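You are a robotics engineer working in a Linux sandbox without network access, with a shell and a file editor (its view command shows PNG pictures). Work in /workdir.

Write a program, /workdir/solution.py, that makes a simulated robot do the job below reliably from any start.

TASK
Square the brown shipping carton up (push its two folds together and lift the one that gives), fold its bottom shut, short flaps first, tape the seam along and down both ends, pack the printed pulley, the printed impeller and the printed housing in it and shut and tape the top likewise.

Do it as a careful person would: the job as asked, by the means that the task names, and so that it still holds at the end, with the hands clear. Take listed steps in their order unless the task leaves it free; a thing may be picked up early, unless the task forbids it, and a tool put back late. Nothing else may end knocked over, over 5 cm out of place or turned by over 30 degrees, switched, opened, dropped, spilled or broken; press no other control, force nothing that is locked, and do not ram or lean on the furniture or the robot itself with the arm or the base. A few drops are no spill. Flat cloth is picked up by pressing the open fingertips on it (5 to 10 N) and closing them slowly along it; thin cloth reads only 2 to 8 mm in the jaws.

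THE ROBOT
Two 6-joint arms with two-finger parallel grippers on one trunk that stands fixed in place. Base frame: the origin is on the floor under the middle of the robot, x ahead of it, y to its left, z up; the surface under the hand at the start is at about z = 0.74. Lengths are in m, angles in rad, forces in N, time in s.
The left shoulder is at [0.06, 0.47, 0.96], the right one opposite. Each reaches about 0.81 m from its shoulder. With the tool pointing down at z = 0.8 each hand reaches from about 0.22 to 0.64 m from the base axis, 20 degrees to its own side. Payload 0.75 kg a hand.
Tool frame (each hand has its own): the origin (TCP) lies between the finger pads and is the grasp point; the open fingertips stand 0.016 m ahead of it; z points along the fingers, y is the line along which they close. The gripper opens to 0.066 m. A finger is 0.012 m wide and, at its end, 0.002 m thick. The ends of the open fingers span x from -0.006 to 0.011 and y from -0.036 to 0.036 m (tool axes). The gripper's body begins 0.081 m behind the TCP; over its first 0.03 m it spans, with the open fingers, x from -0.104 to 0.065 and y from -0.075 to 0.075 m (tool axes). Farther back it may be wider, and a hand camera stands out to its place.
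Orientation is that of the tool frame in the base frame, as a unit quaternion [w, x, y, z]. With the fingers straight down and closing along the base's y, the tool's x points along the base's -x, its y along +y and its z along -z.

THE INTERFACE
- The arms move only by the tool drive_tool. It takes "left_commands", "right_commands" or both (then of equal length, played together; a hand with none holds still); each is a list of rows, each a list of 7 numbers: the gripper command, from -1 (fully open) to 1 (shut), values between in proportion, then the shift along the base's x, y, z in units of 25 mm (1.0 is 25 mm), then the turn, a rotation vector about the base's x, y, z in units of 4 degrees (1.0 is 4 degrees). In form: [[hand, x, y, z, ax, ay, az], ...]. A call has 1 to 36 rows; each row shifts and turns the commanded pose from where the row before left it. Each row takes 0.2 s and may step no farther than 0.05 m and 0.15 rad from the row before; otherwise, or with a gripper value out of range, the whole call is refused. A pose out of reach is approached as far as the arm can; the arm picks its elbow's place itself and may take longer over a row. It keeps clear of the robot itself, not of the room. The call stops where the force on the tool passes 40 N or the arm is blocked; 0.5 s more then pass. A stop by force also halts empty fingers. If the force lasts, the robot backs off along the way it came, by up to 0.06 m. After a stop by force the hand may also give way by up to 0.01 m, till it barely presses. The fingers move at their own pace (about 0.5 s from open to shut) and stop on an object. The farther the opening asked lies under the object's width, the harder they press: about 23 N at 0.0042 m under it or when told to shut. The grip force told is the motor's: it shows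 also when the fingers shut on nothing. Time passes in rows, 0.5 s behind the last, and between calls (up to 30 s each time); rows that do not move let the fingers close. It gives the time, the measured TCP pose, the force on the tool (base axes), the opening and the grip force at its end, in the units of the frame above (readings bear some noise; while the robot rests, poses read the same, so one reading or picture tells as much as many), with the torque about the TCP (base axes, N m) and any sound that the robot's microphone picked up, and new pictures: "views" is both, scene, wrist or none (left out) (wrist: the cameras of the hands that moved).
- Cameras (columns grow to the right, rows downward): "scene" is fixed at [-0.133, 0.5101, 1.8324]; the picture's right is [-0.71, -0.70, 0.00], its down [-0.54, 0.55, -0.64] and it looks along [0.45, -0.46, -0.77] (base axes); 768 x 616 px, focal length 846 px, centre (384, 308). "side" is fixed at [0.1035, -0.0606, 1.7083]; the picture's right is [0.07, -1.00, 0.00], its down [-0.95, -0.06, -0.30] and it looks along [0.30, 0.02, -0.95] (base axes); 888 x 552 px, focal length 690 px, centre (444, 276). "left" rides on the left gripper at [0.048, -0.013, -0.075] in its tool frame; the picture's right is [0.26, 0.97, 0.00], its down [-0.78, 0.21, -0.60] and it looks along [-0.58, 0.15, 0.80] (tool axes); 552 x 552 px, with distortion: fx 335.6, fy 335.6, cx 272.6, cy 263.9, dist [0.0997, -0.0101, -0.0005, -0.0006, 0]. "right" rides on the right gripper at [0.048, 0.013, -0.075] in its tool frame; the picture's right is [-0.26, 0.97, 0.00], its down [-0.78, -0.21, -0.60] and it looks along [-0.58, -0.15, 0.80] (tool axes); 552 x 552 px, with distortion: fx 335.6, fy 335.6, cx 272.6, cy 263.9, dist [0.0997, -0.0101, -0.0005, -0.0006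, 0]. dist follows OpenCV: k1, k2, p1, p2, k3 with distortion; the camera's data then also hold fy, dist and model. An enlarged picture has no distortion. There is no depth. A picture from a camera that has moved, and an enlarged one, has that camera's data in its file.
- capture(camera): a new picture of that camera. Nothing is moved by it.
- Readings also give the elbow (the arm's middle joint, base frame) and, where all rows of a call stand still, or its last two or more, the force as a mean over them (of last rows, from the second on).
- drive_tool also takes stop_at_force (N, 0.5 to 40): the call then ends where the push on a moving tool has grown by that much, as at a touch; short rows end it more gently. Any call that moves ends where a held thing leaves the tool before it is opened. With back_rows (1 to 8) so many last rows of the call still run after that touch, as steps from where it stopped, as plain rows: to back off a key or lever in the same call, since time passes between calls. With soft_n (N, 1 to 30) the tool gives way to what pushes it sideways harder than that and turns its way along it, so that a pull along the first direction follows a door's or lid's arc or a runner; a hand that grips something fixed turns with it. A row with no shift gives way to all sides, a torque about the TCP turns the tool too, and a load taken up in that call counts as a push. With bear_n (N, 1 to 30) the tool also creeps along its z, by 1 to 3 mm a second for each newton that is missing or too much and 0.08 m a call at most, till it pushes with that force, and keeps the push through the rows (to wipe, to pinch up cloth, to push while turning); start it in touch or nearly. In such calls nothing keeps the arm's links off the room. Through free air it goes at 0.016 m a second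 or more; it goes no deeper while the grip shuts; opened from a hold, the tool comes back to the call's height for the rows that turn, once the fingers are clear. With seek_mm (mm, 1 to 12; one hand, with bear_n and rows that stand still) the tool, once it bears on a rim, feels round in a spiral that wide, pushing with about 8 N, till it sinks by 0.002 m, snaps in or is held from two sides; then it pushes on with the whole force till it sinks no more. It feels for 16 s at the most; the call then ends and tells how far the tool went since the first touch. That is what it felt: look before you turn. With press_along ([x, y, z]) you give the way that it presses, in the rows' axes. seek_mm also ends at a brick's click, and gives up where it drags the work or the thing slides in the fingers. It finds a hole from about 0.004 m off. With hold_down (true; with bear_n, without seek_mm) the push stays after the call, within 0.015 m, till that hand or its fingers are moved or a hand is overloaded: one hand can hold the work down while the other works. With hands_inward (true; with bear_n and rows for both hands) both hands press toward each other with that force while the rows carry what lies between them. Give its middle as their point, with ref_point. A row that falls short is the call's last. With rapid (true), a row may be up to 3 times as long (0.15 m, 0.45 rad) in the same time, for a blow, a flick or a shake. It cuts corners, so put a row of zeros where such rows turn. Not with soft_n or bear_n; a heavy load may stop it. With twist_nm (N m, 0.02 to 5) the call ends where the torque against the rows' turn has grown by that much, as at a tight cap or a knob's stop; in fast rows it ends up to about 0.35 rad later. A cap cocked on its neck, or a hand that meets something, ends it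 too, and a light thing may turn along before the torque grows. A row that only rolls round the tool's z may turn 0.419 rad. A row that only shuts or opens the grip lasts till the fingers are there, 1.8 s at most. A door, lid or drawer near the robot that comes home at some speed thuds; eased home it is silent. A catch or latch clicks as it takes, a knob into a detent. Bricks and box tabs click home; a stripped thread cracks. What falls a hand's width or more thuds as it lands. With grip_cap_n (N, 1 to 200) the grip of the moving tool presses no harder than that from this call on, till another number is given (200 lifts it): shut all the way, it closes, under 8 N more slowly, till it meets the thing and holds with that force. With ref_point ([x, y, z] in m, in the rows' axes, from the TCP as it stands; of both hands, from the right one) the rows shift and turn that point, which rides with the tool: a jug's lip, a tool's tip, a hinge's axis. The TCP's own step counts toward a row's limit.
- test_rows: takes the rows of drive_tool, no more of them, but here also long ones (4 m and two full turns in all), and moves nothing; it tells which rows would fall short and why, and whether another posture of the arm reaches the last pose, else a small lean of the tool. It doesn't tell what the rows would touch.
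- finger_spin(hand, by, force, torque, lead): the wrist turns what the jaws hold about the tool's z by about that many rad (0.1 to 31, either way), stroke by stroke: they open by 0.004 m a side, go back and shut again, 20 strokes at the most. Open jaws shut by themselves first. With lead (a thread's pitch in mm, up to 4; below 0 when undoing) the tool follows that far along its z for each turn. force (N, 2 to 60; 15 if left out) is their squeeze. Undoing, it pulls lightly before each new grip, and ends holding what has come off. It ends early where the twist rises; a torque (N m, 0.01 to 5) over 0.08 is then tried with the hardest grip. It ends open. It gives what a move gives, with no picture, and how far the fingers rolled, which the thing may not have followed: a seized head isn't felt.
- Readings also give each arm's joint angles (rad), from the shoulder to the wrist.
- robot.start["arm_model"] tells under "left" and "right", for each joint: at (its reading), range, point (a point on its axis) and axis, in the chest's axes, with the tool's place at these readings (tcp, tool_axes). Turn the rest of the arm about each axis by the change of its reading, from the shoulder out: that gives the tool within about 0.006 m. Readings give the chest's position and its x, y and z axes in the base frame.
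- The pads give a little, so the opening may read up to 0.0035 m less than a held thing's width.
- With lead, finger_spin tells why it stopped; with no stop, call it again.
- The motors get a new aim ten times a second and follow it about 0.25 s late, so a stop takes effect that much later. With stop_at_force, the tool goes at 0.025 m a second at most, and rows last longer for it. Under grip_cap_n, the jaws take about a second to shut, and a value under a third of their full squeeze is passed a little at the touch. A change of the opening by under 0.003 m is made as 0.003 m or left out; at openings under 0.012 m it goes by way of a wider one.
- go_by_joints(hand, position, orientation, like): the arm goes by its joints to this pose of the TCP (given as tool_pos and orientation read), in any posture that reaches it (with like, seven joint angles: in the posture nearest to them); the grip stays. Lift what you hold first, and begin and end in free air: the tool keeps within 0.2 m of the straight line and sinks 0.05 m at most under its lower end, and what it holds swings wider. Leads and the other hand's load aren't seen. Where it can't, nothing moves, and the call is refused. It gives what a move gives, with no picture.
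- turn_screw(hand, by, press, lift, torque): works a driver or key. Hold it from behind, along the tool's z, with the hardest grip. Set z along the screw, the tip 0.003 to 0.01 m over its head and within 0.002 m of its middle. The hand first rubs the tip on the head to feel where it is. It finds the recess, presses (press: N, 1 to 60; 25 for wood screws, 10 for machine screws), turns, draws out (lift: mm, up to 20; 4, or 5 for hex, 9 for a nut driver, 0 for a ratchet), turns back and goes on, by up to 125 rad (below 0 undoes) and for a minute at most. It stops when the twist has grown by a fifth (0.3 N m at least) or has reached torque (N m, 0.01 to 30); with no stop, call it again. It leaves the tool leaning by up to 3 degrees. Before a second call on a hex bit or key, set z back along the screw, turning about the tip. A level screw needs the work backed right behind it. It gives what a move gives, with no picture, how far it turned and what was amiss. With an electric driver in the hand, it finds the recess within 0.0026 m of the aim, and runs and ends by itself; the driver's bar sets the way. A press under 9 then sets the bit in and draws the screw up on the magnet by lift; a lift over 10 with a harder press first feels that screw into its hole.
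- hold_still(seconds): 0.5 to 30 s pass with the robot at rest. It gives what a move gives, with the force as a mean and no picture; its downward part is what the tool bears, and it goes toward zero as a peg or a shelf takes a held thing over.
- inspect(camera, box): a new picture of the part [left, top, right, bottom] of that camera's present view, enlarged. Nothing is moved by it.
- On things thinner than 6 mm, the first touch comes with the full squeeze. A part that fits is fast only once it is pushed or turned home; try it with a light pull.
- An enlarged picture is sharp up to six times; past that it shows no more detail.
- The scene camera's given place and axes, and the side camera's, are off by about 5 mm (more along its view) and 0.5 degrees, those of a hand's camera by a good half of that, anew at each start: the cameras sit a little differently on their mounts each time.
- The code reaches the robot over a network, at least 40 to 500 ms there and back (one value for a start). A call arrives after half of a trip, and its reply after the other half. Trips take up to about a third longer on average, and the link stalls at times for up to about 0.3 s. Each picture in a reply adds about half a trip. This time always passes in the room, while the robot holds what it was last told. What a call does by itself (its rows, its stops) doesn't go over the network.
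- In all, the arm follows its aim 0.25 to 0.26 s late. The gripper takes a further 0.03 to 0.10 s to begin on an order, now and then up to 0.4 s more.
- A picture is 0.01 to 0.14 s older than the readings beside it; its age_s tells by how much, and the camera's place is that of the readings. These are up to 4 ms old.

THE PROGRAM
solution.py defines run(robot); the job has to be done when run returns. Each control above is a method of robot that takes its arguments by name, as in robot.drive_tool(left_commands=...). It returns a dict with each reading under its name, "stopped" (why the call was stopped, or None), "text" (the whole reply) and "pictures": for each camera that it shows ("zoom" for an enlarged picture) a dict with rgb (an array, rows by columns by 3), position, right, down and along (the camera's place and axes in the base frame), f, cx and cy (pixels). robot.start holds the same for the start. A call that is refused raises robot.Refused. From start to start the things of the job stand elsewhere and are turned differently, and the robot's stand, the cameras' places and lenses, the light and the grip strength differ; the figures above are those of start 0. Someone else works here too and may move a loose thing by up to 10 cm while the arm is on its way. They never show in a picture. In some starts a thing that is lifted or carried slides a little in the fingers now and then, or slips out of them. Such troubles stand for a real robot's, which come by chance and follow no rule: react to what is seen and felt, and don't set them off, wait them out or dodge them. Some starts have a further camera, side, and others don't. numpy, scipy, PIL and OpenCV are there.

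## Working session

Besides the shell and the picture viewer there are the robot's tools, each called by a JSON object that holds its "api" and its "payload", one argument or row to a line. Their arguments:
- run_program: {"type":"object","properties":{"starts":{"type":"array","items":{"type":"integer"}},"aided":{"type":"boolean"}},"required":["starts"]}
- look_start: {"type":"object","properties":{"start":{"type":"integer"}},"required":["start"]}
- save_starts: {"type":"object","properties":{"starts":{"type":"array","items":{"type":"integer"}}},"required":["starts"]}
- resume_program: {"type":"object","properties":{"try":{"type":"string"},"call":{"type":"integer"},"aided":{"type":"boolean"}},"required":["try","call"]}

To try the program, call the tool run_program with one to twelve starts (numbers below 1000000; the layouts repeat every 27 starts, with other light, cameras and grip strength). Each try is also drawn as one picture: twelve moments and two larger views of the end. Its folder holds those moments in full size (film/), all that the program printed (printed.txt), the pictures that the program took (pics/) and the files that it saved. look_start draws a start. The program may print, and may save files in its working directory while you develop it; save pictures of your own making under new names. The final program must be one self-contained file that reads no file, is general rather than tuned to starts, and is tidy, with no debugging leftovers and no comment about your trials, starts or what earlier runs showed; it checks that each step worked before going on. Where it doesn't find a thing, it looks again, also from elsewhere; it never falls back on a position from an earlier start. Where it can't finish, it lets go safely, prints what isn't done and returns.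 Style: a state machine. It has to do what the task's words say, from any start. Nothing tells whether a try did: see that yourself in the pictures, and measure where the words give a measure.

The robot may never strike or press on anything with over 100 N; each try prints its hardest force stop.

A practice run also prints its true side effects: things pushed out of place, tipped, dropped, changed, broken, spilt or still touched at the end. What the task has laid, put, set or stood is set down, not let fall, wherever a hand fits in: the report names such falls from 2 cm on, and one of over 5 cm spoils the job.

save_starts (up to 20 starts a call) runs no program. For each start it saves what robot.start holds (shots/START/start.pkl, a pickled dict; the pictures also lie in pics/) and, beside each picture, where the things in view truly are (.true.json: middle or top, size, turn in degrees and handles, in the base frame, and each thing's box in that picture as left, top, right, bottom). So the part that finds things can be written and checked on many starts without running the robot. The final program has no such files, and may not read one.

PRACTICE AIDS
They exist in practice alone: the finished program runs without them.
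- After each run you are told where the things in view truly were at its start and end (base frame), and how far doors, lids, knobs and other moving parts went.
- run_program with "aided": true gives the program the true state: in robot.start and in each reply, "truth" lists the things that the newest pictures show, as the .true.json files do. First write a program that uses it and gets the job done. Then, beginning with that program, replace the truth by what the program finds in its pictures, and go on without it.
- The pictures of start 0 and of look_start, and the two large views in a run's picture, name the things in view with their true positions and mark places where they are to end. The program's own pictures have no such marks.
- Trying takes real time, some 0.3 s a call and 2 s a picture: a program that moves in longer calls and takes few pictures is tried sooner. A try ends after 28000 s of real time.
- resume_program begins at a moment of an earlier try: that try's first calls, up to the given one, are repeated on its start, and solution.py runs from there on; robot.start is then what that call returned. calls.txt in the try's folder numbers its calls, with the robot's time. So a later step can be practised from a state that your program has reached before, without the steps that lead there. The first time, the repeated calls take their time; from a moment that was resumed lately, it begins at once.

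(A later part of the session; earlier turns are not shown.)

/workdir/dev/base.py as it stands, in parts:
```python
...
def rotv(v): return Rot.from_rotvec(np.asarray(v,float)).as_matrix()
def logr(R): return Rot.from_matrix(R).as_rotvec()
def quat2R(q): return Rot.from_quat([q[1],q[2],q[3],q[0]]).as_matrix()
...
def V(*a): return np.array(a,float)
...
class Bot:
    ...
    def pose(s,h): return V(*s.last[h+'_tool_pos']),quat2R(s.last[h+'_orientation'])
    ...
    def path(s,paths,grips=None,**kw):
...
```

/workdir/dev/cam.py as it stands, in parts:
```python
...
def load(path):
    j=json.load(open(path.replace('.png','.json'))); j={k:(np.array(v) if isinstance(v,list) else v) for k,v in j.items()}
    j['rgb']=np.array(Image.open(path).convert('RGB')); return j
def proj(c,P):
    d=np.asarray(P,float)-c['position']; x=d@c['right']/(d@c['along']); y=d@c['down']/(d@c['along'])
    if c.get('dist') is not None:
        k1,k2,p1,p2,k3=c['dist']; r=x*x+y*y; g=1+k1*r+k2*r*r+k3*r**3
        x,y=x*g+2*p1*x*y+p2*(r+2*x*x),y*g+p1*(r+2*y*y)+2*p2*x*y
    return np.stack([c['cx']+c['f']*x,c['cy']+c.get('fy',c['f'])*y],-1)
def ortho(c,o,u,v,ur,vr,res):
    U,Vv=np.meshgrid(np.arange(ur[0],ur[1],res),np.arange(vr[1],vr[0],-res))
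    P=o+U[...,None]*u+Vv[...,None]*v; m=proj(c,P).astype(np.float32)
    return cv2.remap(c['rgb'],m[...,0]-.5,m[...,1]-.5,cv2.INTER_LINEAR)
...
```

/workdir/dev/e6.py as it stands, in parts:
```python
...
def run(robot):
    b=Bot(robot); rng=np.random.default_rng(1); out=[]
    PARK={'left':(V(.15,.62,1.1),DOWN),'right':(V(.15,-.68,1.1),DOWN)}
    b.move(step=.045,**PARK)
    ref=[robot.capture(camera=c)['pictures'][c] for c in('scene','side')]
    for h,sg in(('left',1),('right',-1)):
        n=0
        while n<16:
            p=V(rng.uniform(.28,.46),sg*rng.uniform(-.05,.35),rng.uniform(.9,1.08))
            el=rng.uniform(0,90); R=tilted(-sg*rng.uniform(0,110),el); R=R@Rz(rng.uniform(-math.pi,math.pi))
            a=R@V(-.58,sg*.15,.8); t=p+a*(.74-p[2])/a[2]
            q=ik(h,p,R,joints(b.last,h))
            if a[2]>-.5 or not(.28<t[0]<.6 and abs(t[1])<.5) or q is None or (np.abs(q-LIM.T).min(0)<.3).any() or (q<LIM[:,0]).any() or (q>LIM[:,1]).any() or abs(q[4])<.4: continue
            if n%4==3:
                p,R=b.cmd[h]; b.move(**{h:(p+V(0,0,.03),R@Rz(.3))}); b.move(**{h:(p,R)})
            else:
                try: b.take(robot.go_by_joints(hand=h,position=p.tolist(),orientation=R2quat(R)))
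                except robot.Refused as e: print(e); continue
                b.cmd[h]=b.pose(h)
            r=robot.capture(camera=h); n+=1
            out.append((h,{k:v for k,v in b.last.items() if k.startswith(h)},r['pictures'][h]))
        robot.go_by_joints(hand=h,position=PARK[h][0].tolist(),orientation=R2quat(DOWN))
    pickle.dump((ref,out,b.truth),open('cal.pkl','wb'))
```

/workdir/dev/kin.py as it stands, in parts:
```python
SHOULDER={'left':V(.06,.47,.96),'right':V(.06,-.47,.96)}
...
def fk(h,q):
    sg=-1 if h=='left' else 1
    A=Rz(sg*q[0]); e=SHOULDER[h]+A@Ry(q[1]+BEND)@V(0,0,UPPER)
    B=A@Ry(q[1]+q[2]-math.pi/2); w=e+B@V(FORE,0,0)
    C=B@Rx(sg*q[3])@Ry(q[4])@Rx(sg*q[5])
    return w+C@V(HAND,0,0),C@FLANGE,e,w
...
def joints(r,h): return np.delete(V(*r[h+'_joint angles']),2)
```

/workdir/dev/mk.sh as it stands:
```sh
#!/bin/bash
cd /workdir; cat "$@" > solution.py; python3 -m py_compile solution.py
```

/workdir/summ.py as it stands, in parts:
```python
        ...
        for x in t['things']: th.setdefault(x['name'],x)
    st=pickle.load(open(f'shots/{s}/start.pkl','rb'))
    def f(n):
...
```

```bash
cd /workdir; cat > dev/a1.py <<'E'
import pickle,sys
exec(open('dev/base.py').read()); exec(open('dev/kin.py').read())
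sys.path.insert(0,'dev'); from cam import proj
from scipy.optimize import least_squares
from PIL import Image
RES=.001; XR=(.15,.85); YR=(-.75,.75); Z=.74
GX,GY=np.meshgrid(np.arange(*XR,RES),np.arange(*YR,RES),indexing='ij'); G=np.stack([GX,GY,GX*0+Z],-1)
def flat(c):
    d=G-c['position']; dep=d@c['along']; m=proj(c,G).astype(np.float32)
    ok=(dep>.05)&(np.hypot(d@c['right'],d@c['down'])<1.3*dep)&(np.linalg.norm(d,axis=-1)*.4<-d[...,2])
    m[~ok]=-9
    rgb=c['rgb'].astype(np.float32); 
    gr=((rgb[...,1]>rgb[...,0]*1.1+3)&(rgb[...,1]>rgb[...,2]*.98)&(rgb[...,1]>50)).astype(np.uint8)
    gr=cv2.erode(cv2.morphologyEx(gr,cv2.MORPH_CLOSE,np.ones((5,5))),np.ones((5,5)))
    g=np.log(cv2.GaussianBlur(rgb.sum(-1),(0,0),.7)+20)
    o=cv2.remap(g,m[...,0]-.5,m[...,1]-.5,cv2.INTER_LINEAR); k=cv2.remap(gr,m[...,0]-.5,m[...,1]-.5,cv2.INTER_NEAREST).astype(np.float32)
    a=cv2.GaussianBlur(o*k,(0,0),1)/(cv2.GaussianBlur(k,(0,0),1)+1e-3); bb=cv2.GaussianBlur(o*k,(0,0),4)/(cv2.GaussianBlur(k,(0,0),4)+1e-3)
    return np.clip((a-bb)*k,-.1,.1),k
def match(A,ka,B,kb,S,W=28,st=20):
    out=[]
    for i in range(W+S,A.shape[0]-W-S,st):
        for j in range(W+S,A.shape[1]-W-S,st):
            if ka[i-W:i+W+1,j-W:j+W+1].mean()<.85 or kb[i-W:i+W+1,j-W:j+W+1].mean()<.5: continue
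            r=cv2.matchTemplate(B[i-W-S:i+W+S+1,j-W-S:j+W+S+1],A[i-W:i+W+1,j-W:j+W+1],cv2.TM_CCOEFF_NORMED)
            a,b=np.unravel_index(r.argmax(),r.shape)
            if r[a,b]<.35 or a in(0,2*S) or b in(0,2*S): continue
            da=.5*(r[a-1,b]-r[a+1,b])/(r[a-1,b]-2*r[a,b]+r[a+1,b]); db=.5*(r[a,b-1]-r[a,b+1])/(r[a,b-1]-2*r[a,b]+r[a,b+1])
            out.append((G[i,j],G[i,j]+V(a+da-S,b+db-S,0)*RES,r[a,b]))
    return out
def moved(c,x):
    R=rotv(x[3:]); d=dict(c); d['position']=c['position']+x[:3]
    for k in('right','down','along'): d[k]=R@c[k]
    return d
if __name__=='__main__':
  for run in sys.argv[1:]:
    ref,data,truth=pickle.load(open(run+'/cal.pkl','rb'))
    B,kb=flat(ref[1]); res=[]
    for n,(h,rd,c0) in enumerate(data):
        c=c0; ok=True
        for S in(45,12,5):
            A,ka=flat(c); M=match(A,ka,B,kb,S)
            if len(M)<8: ok=False; break
            P=np.array([m[0] for m in M]); Q=np.array([m[1] for m in M]); px=proj(c,P)
            if S>20:
                H,inl=cv2.estimateAffine2D(P[:,:2]*1e3,Q[:,:2]*1e3,ransacReprojThreshold=4); inl=inl[:,0]>0; px=px[inl];Q=Q[inl]
            f=least_squares(lambda x:np.r_[(proj(moved(c,x),Q)-px).ravel(),x*[20,20,20,2,2,2]],np.zeros(6),loss='soft_l1'); c=moved(c,f.x)
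        if not ok: print(n,h,'fail'); continue
        C0=np.column_stack([c0[k] for k in('right','down','along')]); C=np.column_stack([c[k] for k in('right','down','along')])
        R=quat2R(rd[h+'_orientation']); w=logr(C@np.linalg.inv(C0)); p=V(*rd[h+'_tool_pos'])
        tcp=c['position']+rotv(w)@(p-c0['position'])
        print(n,h,len(M),'rms %.2f'%np.median(np.abs(f.fun)),'dTCP',np.round((tcp-p)*1e3,1),'rot tool',np.degrees(R.T@w).round(1),'q',np.degrees(joints(rd,h)).round())
        res.append((h,rd,c0,c,px,Q))
        if n==2: Image.fromarray(np.clip(np.vstack([A,B])*1500+128,0,255).astype(np.uint8)).save('/tmp/m.png')
    pickle.dump(res,open(run+'/cal2.pkl','wb'))
E
time python3 dev/a1.py runs/013_start15
```

```text
0 left 225 rms 0.09 dTCP [-11.9  -9.2   2.9] rot tool [ 4.5 -0.4 -2.7] q [ 23.   0. 117.   1.  59.  16.]
1 left 221 rms 0.11 dTCP [-5.  -4.5  2. ] rot tool [-1.1 -4.1 -2.5] q [ 42. -19. 120.  -8.  63. -85.]
2 left 88 rms 0.20 dTCP [-2.6  1.7  4.1] rot tool [ 3.7 -4.1  0.3] q [ 59.  37.  39.   7.  96. -26.]
3 left 35 rms 0.29 dTCP [-7.1  5.2 -9.8] rot tool [ 2.9 -3.9  0.7] q [ 59.  39.  37.   8.  97. -26.]
4 left 372 rms 0.10 dTCP [-15.6  -9.3   3.2] rot tool [ 5.1  1.6 -0.7] q [47.  1. 93. -2. 84. 36.]
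5 left 172 rms 0.08 dTCP [-7.8 -2.9  4.5] rot tool [ 2.6 -2.9 -3.3] q [ 42.  -9. 122.  17.  47. -15.]
6 left 184 rms 0.16 dTCP [ -4.6 -13.5   8.6] rot tool [ 2.1  3.3 -3.4] q [ 28.  -4. 120.  14.  48.  88.]
7 left 191 rms 0.18 dTCP [ -5.1 -13.2   8.5] rot tool [ 2.1  3.3 -3.3] q [ 28.  -4. 118.  14.  49.  88.]
8 left 100 rms 0.22 dTCP [ 2.7 -0.5  8.8] rot tool [ 2.3 -4.5 -2.3] q [ 28.  17. 113.  56.  56. -36.]
9 left 110 rms 0.20 dTCP [ -8.3 -15.2   3.3] rot tool [-0.7  4.8 -2. ] q [ 46.  25.  80.  -6.  70. 117.]
10 left 217 rms 0.09 dTCP [-2.6 -4.1  4.5] rot tool [-1.3 -4.1 -2.5] q [ 21. -26. 130.  14.  61. -82.]
11 left 224 rms 0.10 dTCP [-2.9 -4.2  4.7] rot tool [-1.3 -4.  -2.5] q [ 21. -27. 130.  14.  61. -83.]
12 left 208 rms 0.10 dTCP [ -4.9 -14.5   8.9] rot tool [ 2.2  4.9 -0.7] q [21. 15. 81. 14. 84. 88.]
13 left 222 rms 0.09 dTCP [-10.3  -7.4   0.1] rot tool [-1.6  1.8 -4.2] q [ 66.   9. 116. -41.  33. 154.]
14 left 201 rms 0.08 dTCP [-3.7 11.3  1.1] rot tool [ 2.5 -3.9 -3.1] q [ 61.   2. 135.  97. -45.  94.]
15 left 214 rms 0.09 dTCP [-4. 11.  1.] rot tool [ 2.5 -3.9 -3.1] q [ 61.   1. 135.  97. -45.  93.]
16 right 40 rms 0.68 dTCP [  9.3 -17.2  -1.9] rot tool [-0.9 -3.2 -4.7] q [ 27.  -8. 121. -10.  47. -95.]
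17 right 251 rms 0.19 dTCP [ 0.6 -7.2  0.1] rot tool [ 0.3  0.6 -3.5] q [51. 35. 57.  2. 85. 10.]
18 right 153 rms 0.20 dTCP [ 1.3 -9.   0.1] rot tool [-0.4 -0.4 -3.7] q [ 73.   7. 110. -60.  51. -98.]
19 right 167 rms 0.18 dTCP [ 0.4 -8.9 -0.5] rot tool [-0.5 -0.3 -3.6] q [ 73.   6. 110. -60.  51. -97.]
20 right 82 rms 0.10 dTCP [-1.6 -7.8 -1.9] rot tool [-0.8 -0.2 -3.7] q [ 61.  -1. 118. -30.  39. -91.]
21 right fail
22 right 76 rms 0.45 dTCP [ 2.2 -8.5 -4.8] rot tool [ 1.2  0.6 -3. ] q [21. 27. 96. 71. 71. 47.]
23 right 73 rms 0.41 dTCP [ 1.8 -8.3 -4. ] rot tool [ 1.2  0.5 -2.9] q [21. 27. 96. 70. 71. 48.]
24 right 51 rms 0.33 dTCP [-3.2 -4.9  2.6] rot tool [-0.9  0.7 -3.5] q [ 30. -18. 139.   3.  39. -55.]
25 right 78 rms 0.19 dTCP [ 4.2 -9.6  1.1] rot tool [-0.3  1.6 -3.8] q [ 10.  -5. 123.  27.  68. -14.]
26 right 87 rms 0.16 dTCP [-0.3 -5.9 -0.6] rot tool [ 0.1  0.1 -3.7] q [ 72.  12. 106. 138. -32.  19.]
27 right 90 rms 0.17 dTCP [-0.2 -5.9  0.1] rot tool [ 0.1  0.1 -3.7] q [ 72.  12. 105. 139. -32.  20.]
28 right 119 rms 0.13 dTCP [-0.7 -5.6 -0.4] rot tool [ 0.7  0.3 -3.6] q [ 83.  42.  93.  83. -73.  74.]
29 right 146 rms 0.19 dTCP [ 1.  -7.5 -0.3] rot tool [ 1.  -0.3 -3.4] q [22. 10. 89.  2. 83. 60.]
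30 right 158 rms 0.11 dTCP [-2.  -7.1 -3.8] rot tool [-0.6 -1.  -3.5] q [  44.   10.   92.   19.   27. -138.]
31 right 158 rms 0.13 dTCP [-1.  -7.6 -4.9] rot tool [-0.5 -1.2 -3.5] q [  44.   10.   92.   19.   27. -138.]/workdir/dev/a1.py:9: RuntimeWarning: overflow encountered in cast
  d=G-c['position']; dep=d@c['along']; m=proj(c,G).astype(np.float32)

real	0m18.485s
user	0m17.866s
sys	0m1.027s
```

```bash
cd /workdir; python3 dev/a1.py runs/013_start42 > /tmp/o42.txt 2>&1; cat > dev/a2.py <<'E'
import pickle,sys
exec(open('dev/base.py').read()); exec(open('dev/kin.py').read())
sys.path.insert(0,'dev'); from cam import proj
from scipy.optimize import least_squares
def torques(h,q):
    p,R,e,w=fk(h,q); J=[]
    ms=[(.8,lambda t:(SHOULDER[h]+t[2])/2),(.7,lambda t:(t[2]+t[3])/2),(.9,lambda t:t[0]+t[1]@V(-.012,0,-.125))]
    U=lambda q:sum(m*9.81*f(fk(h,q))[2] for m,f in ms)
    return np.array([-(U(q+1e-5*np.eye(6)[j])-U(q))/1e-5 for j in range(6)])
for run in sys.argv[1:]:
  res=pickle.load(open(run+'/cal2.pkl','rb')); ref,data,truth=pickle.load(open(run+'/cal.pkl','rb')); S=ref[1]
  res=[r for r in res if len(r[4])>70]
  D=[]
  for h,rd,c0,c,px,Q in res:
    q=joints(rd,h); p=V(*rd[h+'_tool_pos']); R=quat2R(rd[h+'_orientation']); C0=np.column_stack([c0[k] for k in('right','down','along')])
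    k=np.linspace(0,len(Q)-1,30).astype(int)
    D.append((h,q,torques(h,q),R.T@(c0['position']-p),R.T@C0,c0,px[k],Q[k],c))
  def model(x,d,mode):
    h,q,t,mp,mR=d[:5]; y=x[6:36] if h=='left' else x[36:]
    dq=y[:6]+y[12:18]*t*(mode>0)+y[18:24]*np.tanh(t/.02)*(mode>1)
    p,R,_,_=fk(h,q+dq); C=R@rotv(y[9:12])@mR
    if mode>2: p=p+y[24:27]; 
    return dict(d[5],position=p+R@(mp+y[6:9]),right=C[:,0],down=C[:,1],along=C[:,2])
  def pts(x,Q):
    o=S['position']+x[:3]; d=(Q-S['position'])@rotv(x[3:6]).T
    return o+d*((.74-o[2])/d[:,2])[:,None]
  sig=np.r_[[.005]*3,[.009]*3,np.tile(np.r_[[.05]*6,[.003]*3,[.005]*3,[.02]*6,[.02]*6,[.003]*6],2)]
  for mode in(0,1,2,3):
    f=least_squares(lambda x:np.r_[np.concatenate([(proj(model(x,d,mode),pts(x,d[7]))-d[6]).ravel() for d in D]),x/sig*1.5],np.zeros(66),x_scale=sig,loss='soft_l1',f_scale=2)
    e=f.fun[:-66].reshape(len(D),-1); print(run,mode,'rms px',np.sqrt((e**2).mean()).round(2),np.sqrt((e**2).mean(1)).round(1))
    if mode in(0,2):
      print(' side',f.x[:3]*1e3,np.degrees(f.x[3:6]))
      for y in(f.x[6:36],f.x[36:]): print(' off',np.degrees(y[:6]).round(2),'mount',(y[6:9]*1e3).round(1),np.degrees(y[9:12]).round(2),'sag',np.degrees(y[12:18]).round(2),'play',np.degrees(y[18:24]).round(2))
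E
time python3 dev/a2.py runs/013_start15 runs/013_start42
```

```text
runs/013_start15 0 rms px 1.06 [0.8 0.7 0.7 0.6 0.9 0.9 1.3 1.1 1.4 0.7 0.5 0.8 0.9 1.2 1.  0.9 1.2 1.5 0.7 1.5 1.5 1.4 0.8 0.8 1.1 1.5 0.7 1.5]
 side [ 0.5326 -2.0892  0.5163] [ 0.3431 -0.1907 -0.421 ]
 off [-1.14 -0.3   0.24  4.73 -1.41 -1.31] mount [ 7.   0.4 -3.1] [0.08 0.04 0.01] sag [-0.  0.  0.  0. -0. -0.] play [-0.  0.  0.  0. -0.  0.]
 off [-0.32 -0.05  0.23 -0.51  0.54 -3.05] mount [-2.8  1.4 -0.8] [ 0.09 -0.2  -0.05] sag [0. 0. 0. 0. 0. 0.] play [0. 0. 0. 0. 0. 0.]
runs/013_start15 1 rms px 1.04 [0.7 0.6 0.7 0.6 0.9 0.9 1.3 1.1 1.4 0.7 0.5 0.7 0.9 1.1 1.  0.8 1.1 1.5 0.7 1.4 1.7 1.4 0.7 0.7 0.6 1.5 0.6 1.5]
runs/013_start15 2 rms px 1.03 [0.7 0.6 0.7 0.6 0.9 0.9 1.3 1.1 1.4 0.7 0.5 0.7 0.9 1.1 1.  0.8 1.2 1.4 0.6 1.4 1.6 1.4 0.7 0.7 0.5 1.5 0.6 1.5]
 side [ 1.5    -2.4338 -0.0454] [ 0.3465 -0.1425 -0.4573]
 off [-1.09 -0.3   0.32  4.75 -1.4  -1.3 ] mount [ 6.8  0.4 -2.8] [0.08 0.06 0.01] sag [-0.   -0.   -0.03  0.07  0.27 -0.36] play [-0.   -0.05  0.05  0.   -0.03  0.05]
 off [-0.31 -0.4   0.56 -0.48  0.54 -3.13] mount [-2.7  0.5 -0.3] [-0.03 -0.2  -0.04] sag [-0.    0.03 -0.07  0.3   0.17 -1.91] play [ 0.   -0.06  0.09 -0.02 -0.01  0.18]
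runs/013_start15 3 rms px 1.01 [0.7 0.6 0.7 0.6 0.9 0.9 1.3 1.  1.4 0.7 0.6 0.7 0.9 1.2 0.9 0.8 1.3 1.3 0.6 1.4 1.6 1.3 0.7 0.7 0.5 1.4 0.6 1.4]
runs/013_start42 0 rms px 1.73 [1.  1.2 1.3 6.9 0.9 1.3 1.7 1.6 1.7 1.3 0.7 0.7 0.9 0.9 1.1 1.1 1.  1.3 1.2 0.6 0.9 1.3 1.3 0.6 0.6 1.1 0.8]
 side [-1.1849 -5.6745 -2.169 ] [-0.1524  0.1521 -0.8012]
 off [-1.03  0.1  -0.12  4.73 -1.29 -1.51] mount [ 2.   0.5 -0.5] [-0.27  0.08  0.  ] sag [ 0.  0. -0.  0.  0. -0.] play [-0. -0. -0.  0.  0.  0.]
 off [-0.59 -0.03  0.29 -0.53  0.52 -3.2 ] mount [ 1.  -0.9 -1.4] [ 0.33  0.23 -0.01] sag [0. 0. 0. 0. 0. 0.] play [0. 0. 0. 0. 0. 0.]
runs/013_start42 1 rms px 1.6 [0.9 1.1 2.  5.9 1.  1.2 1.6 1.6 1.7 1.4 0.8 0.8 0.7 0.9 1.1 1.  1.  1.2 1.2 0.5 0.8 1.3 1.3 0.6 0.6 1.1 0.8]
runs/013_start42 2 rms px 1.59 [0.9 1.  2.  5.9 0.9 1.1 1.5 1.6 1.8 1.4 0.8 0.8 0.6 0.8 1.1 0.9 1.  1.2 1.2 0.5 0.8 1.3 1.3 0.6 0.6 1.1 0.8]
 side [-2.7856 -6.3147 -2.8015] [-0.0774  0.149  -0.7125]
 off [-0.89 -0.8   0.58  4.59 -1.49 -1.23] mount [1.1 0.9 1. ] [-0.18  0.11 -0.  ] sag [-0.    0.08 -0.08  0.59  0.03 -0.96] play [-0.   -0.13  0.09  0.03  0.23 -0.02]
 off [-0.48  0.03  0.24 -0.47  0.51 -3.24] mount [ 0.6 -0.7 -1. ] [ 0.35  0.3  -0.01] sag [-0.   -0.02 -0.    0.12  0.19 -0.2 ] play [ 0.    0.    0.04  0.   -0.    0.04]
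runs/013_start42 3 rms px 1.59 [0.9 1.  1.9 6.  0.9 1.1 1.6 1.6 1.8 1.4 0.8 0.8 0.7 0.8 1.1 0.9 1.  1.2 1.2 0.5 0.8 1.3 1.3 0.6 0.6 1.1 0.8]
real	0m17.848s
user	0m27.959s
sys	0m0.124s
```

```bash
cd /workdir
pip list 2>/dev/null | tail -n +3 | tr -s ' ' | tr '\n' ';'; cat > dev/a3.py <<'E'
import pickle,sys
exec(open('dev/base.py').read())
sys.path.insert(0,'dev'); from cam import *
ims=[]
for s in range(27):
    st=pickle.load(open(f'shots/{s}/start.pkl','rb')); c=st['pictures']['side']
    ur=(-.55,.75); vr=(.1,.85); res=.0035
    im=ortho(c,V(0,0,.74),V(0,-1,0),V(1,0,0),ur,vr,res)
    for x in(.2,.4,.6): im[int((vr[1]-x)/res),::3]=255
    for y in(-.4,-.2,0,.2,.4,.6): im[::3,int((y-ur[0])/res)]=255 if y else (255,0,0)
    cv2.putText(im,str(s),(3,20),0,.7,(255,255,0),2); ims.append(im)
ims+=[ims[0]*0]*3
Image.fromarray(np.vstack([np.hstack(ims[i:i+5]) for i in range(0,30,5)])).save('/tmp/m.png')
E
python3 dev/a3.py
```

```text
(no output)
```

View /tmp/m.png

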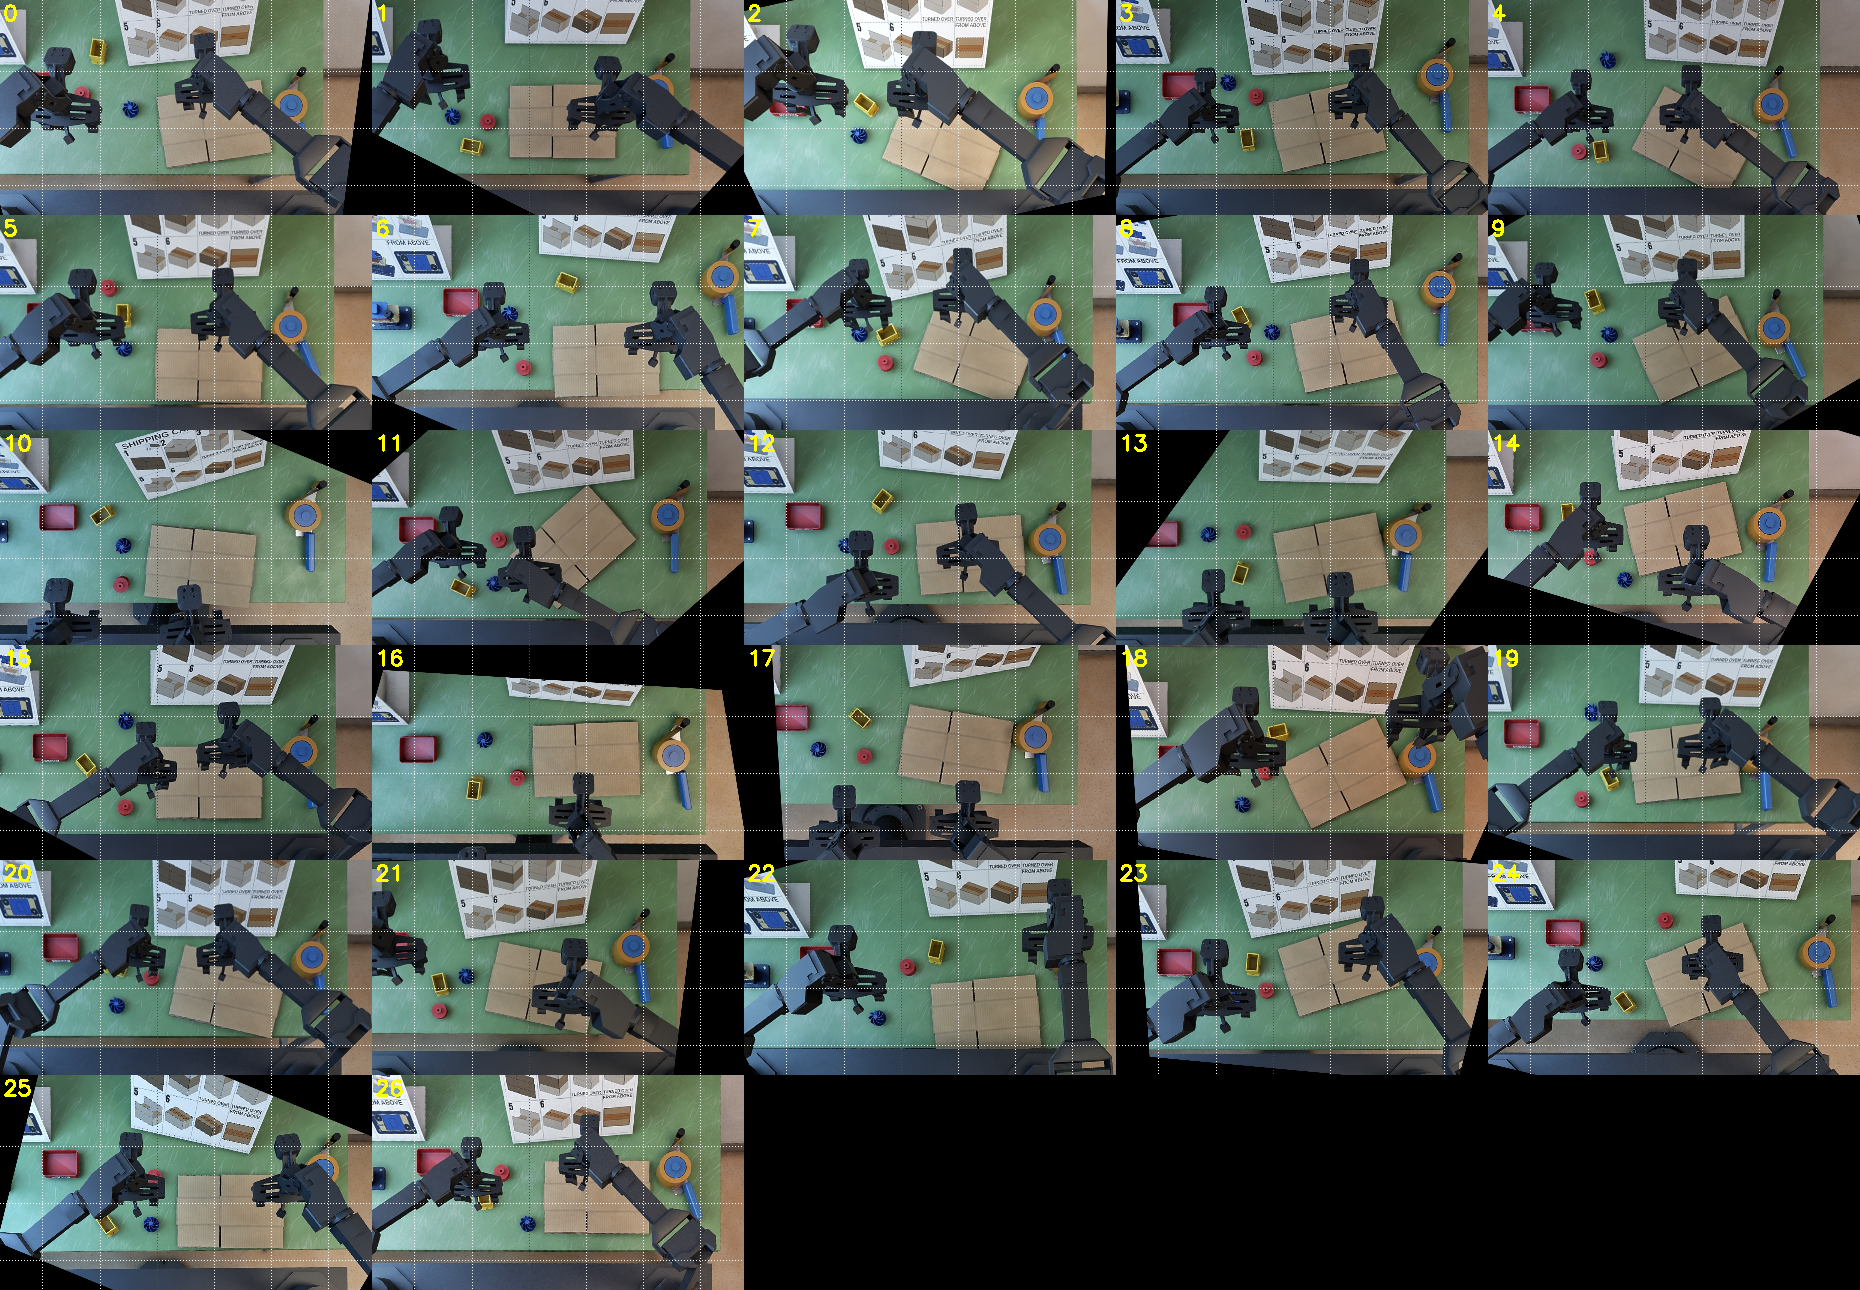

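```bash
cd /workdir
mkdir -p src; cat > src/10_geo.py <<'E'
import math

import cv2
import numpy as np
from scipy.optimize import least_squares
from scipy.spatial.transform import Rotation

# ---------------------------------------------------------------- geometry

TABLE = 0.74
HANDS = ("left", "right")
SIDE = {"left": 1.0, "right": -1.0}
rad, deg = math.radians, math.degrees


def vec(*a):
    return np.array(a, float)


EX, EY, EZ = np.eye(3)


def norm(v):
    return float(np.linalg.norm(v))


def unit(v):
    return np.asarray(v, float) / norm(v)


def turn(v):
    """Rotation matrix of a rotation vector."""
    return cv2.Rodrigues(np.asarray(v, float))[0]


def turn_of(R):
    """Rotation vector of a rotation matrix."""
    return Rotation.from_matrix(R).as_rotvec()


def heading(a):
    return vec(math.cos(a), math.sin(a), 0)


def wrap(a, period=2 * math.pi):
    return (a + period / 2) % period - period / 2


def axes(z, x=None, y=None):
    """Tool axes with the fingers along z, and x or y as near as can be to the one given."""
    z = unit(z)
    x = np.cross(y, z) if x is None else np.asarray(x, float)
    x = unit(x - z * (x @ z))
    return np.column_stack([x, np.cross(z, x), z])


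def slanted(toward, dip):
    """The direction that points along a level vector and dips by so many degrees."""
    return unit(toward) * math.cos(rad(dip)) - EZ * math.sin(rad(dip))


class Pose:
    """A place and three axes."""

    def __init__(self, p, R):
        self.p, self.R = np.asarray(p, float), np.asarray(R, float)

    def __matmul__(self, other):
        if isinstance(other, Pose):
            return Pose(self.p + self.R @ other.p, self.R @ other.R)
        return self.p + np.asarray(other, float) @ self.R.T

    def __add__(self, shift):
        return Pose(self.p + shift, self.R)

    def inverse(self):
        return Pose(-self.R.T @ self.p, self.R.T)

    def about(self, centre, rotvec):
        S = turn(rotvec)
        return Pose(centre + S @ (self.p - centre), S @ self.R)

    def toward(self, other, t):
        return Pose(self.p + t * (other.p - self.p), turn(t * turn_of(other.R @ self.R.T)) @ self.R)

    def apart(self, other):
        return norm(other.p - self.p), norm(turn_of(other.R @ self.R.T))


class Trouble(Exception):
    """A step did not work out."""


# -------------------------------------------------------------- kinematics

SHOULDER = {hand: vec(0.06, 0.47 * SIDE[hand], 0.96) for hand in HANDS}
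UPPER_ARM, ELBOW_SET, FOREARM, WRIST = math.hypot(0.3, 0.06), math.atan2(0.06, 0.3), 0.3, 0.2
JOINT_RANGE = np.array([[-3.05, 3.05], [-1.81, 1.22], [0.035, 3.10], [-3.05, 3.05], [-1.83, 2.19], [-3.05, 3.05]])
FLANGE = np.array([[0, 0, 1.0], [0, 1, 0], [-1, 0, 0]])


def links(hand, q):
    """The tool's pose, the elbow and the wrist at these joint angles."""
    s = -SIDE[hand]
    waist = turn(EZ * s * q[0])
    elbow = SHOULDER[hand] + waist @ turn(EY * (q[1] + ELBOW_SET)) @ EZ * UPPER_ARM
    forearm = waist @ turn(EY * (q[1] + q[2] - math.pi / 2))
    wrist = elbow + forearm @ EX * FOREARM
    tool = forearm @ turn(EX * s * q[3]) @ turn(EY * q[4]) @ turn(EX * s * q[5])
    return Pose(wrist + tool @ EX * WRIST, tool @ FLANGE), elbow, wrist


def forward(hand, q):
    return links(hand, q)[0]


def inverse(hand, pose, margin=0.0):
    """Joint angles for a pose (elbow up, wrist bent forward), or None if out of reach."""
    s = -SIDE[hand]
    d = pose.p - pose.R[:, 2] * WRIST - SHOULDER[hand]
    span, out = norm(d), math.hypot(d[0], d[1])
    c = (UPPER_ARM ** 2 + span ** 2 - FOREARM ** 2) / (2 * UPPER_ARM * span)
    if abs(c) > 1:
        return None
    waist, lean = math.atan2(d[1], d[0]), math.atan2(out, d[2]) - math.acos(c)
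    dip = math.atan2(UPPER_ARM * math.cos(lean) - d[2], out - UPPER_ARM * math.sin(lean))
    M = (turn(EZ * waist) @ turn(EY * dip)).T @ pose.R @ FLANGE.T
    q = vec(s * waist, lean - ELBOW_SET, dip - lean + ELBOW_SET + math.pi / 2, s * math.atan2(M[1, 0], -M[2, 0]),
            math.acos(np.clip(M[0, 0], -1, 1)), s * math.atan2(M[0, 1], M[0, 2]))
    inside = (q > JOINT_RANGE[:, 0] + margin).all() and (q < JOINT_RANGE[:, 1] - margin).all()
    return q if inside and q[4] > margin else None


E
cat > dev/a4.py <<'E'
exec(open('src/10_geo.py').read())
np.set_printoptions(precision=2,suppress=True,linewidth=150)
rng=np.random.default_rng(0); h='right'
def J(q):
    P=forward(h,q); o=[]
    for j in range(6):
        Q=forward(h,q+1e-6*np.eye(6)[j]); o.append(np.r_[Q.p-P.p,turn_of(Q.R@P.R.T)]/1e-6)
    return np.array(o).T,P
def sk(v): return np.array([[0,-v[2],v[1]],[v[2],0,-v[0]],[-v[1],v[0],0]])
C=[]
while len(C)<400:
    p=vec(rng.uniform(.25,.45),-rng.uniform(.12,.45),rng.uniform(.96,1.05)); R=axes(slanted(heading(rng.uniform(-.6,2)),rng.uniform(15,89)),x=-EZ+1e-3*EX)@turn(EZ*rng.uniform(-3.1,3.1))
    a=R@vec(-.58,-.15,.8); e=p+R@vec(.048,.013,-.075); t=e+a*(.74-e[2])/a[2]; q=inverse(h,Pose(p,R),.35)
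    if q is None or a[2]>-.75 or not(.33<t[0]<.55 and -.45<t[1]<.1) or abs(q[3])>1.8 or abs(q[5])>2.2: continue
    Jq,P=J(q); r=e-p; A=np.zeros((6,15)); A[:3,:6]=Jq[:3]-sk(r)@Jq[3:]; A[3:,:6]=Jq[3:]; A[:3,6:9]=R; A[3:,9:12]=R
    A[:2,12:14]=np.eye(2); A[:3,14]=np.cross(EZ,e-vec(.4,0,0)); A[5,14]=1
    A[:3]/=.0015; A[3:]/=.004; C.append((q,A.T@A,t))
W=[inverse(h,Pose(vec(.4,-.05,.9),axes(slanted(EY,d),x=x))) for d in(0,45,80) for x in(EX,-EX)]; W=[J(q)[0] for q in W]
P0=np.diag(1/np.r_[[.05]*6,[.003]*3,[.005]*3,.006,.006,.009]**2)
def cost(ix):
    S=np.linalg.inv(P0+sum(C[i][1] for i in ix))[:6,:6]
    return np.sqrt(np.mean([np.trace((w@S@w.T)[:3,:3])+.01*np.trace((w@S@w.T)[3:,3:]) for w in W]))
ix=list(range(6))
for it in range(3):
    for k in range(6): ix[k]=min(range(400),key=lambda i:cost(ix[:k]+[i]+ix[k+1:]) if i not in ix[:k]+ix[k+1:] else 9)
print(cost(ix))
for i in sorted(ix,key=lambda i:C[i][0][5]): print(np.degrees(C[i][0]).round(),forward(h,C[i][0]).p,C[i][2])
E
python3 dev/a4.py
```

```text
Traceback (most recent call last):
  File "/workdir/dev/a4.py", line 18, in <module>
    W=[inverse(h,Pose(vec(.4,-.05,.9),axes(slanted(EY,d),x=x))) for d in(0,45,80) for x in(EX,-EX)]; W=[J(q)[0] for q in W]
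                                                                                                        ~^^^
  File "/workdir/dev/a4.py", line 5, in J
    P=forward(h,q); o=[]
  File "<string>", line 114, in forward
  File "<string>", line 105, in links
TypeError: 'NoneType' object is not subscriptable
```

```bash
cd /workdir; sed -i 's/W=\[J(q)\[0\] for q in W\]/W=[J(q)[0] for q in W if q is not None]/' dev/a4.py; python3 dev/a4.py; python3 - <<'E'
exec(open('/workdir/src/10_geo.py').read())
np.set_printoptions(precision=0,suppress=True)
JOINT_RANGE[3]=JOINT_RANGE[5]=[-4,4]
for d in(0,20,45,70,90):
  print(d,*[(n,np.degrees(inverse('right',Pose(vec(.4,-.12,.9),axes(slanted(EY,d),x=x))))[3:]) for n,x in(('-X',-EX),('dn',-EZ-EY),('+X',EX),('up',EZ+EY))])
E
```

```text
0.00399933780507833
[ 41.  24.  62.  -2.  92. -92.] [ 0.43 -0.15  1.03] [0.33 0.05 0.74]
[ 89.  10. 106. -68.  92. -74.] [ 0.25 -0.13  1.05] [ 0.45 -0.17  0.74]
[ 71.  -7. 130. -97.  44. -64.] [ 0.32 -0.13  1.04] [ 0.49 -0.    0.74]
[-44. -44. 155.  68.  78.  24.] [ 0.28 -0.43  1.03] [ 0.5  -0.4   0.74]
[-24. -27. 144.  74.  58.  94.] [ 0.36 -0.42  1.03] [ 0.4  -0.22  0.74]
[ 41.  28.  63.   1.  86. 107.] [ 0.43 -0.13  0.99] [ 0.47 -0.31  0.74]
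0 ('-X', array([111.,  79., -64.])) ('dn', array([ 111.,   79., -154.])) ('+X', array([111.,  79., 116.])) ('up', array([111.,  79.,  26.]))
20 ('-X', array([ 97.,  59., -48.])) ('dn', array([  97.,   59., -138.])) ('+X', array([ 97.,  59., 132.])) ('up', array([97., 59., 42.]))
45 ('-X', array([ 60.,  44., -11.])) ('dn', array([  60.,   44., -101.])) ('+X', array([ 60.,  44., 169.])) ('up', array([60., 44., 79.]))
70 ('-X', array([19., 54., 30.])) ('dn', array([ 19.,  54., -60.])) ('+X', array([  19.,   54., -150.])) ('up', array([ 19.,  54., 120.]))
90 ('-X', array([ 0., 73., 46.])) ('dn', array([  0.,  73., -44.])) ('+X', array([   0.,   73., -134.])) ('up', array([  0.,  73., 136.]))
```

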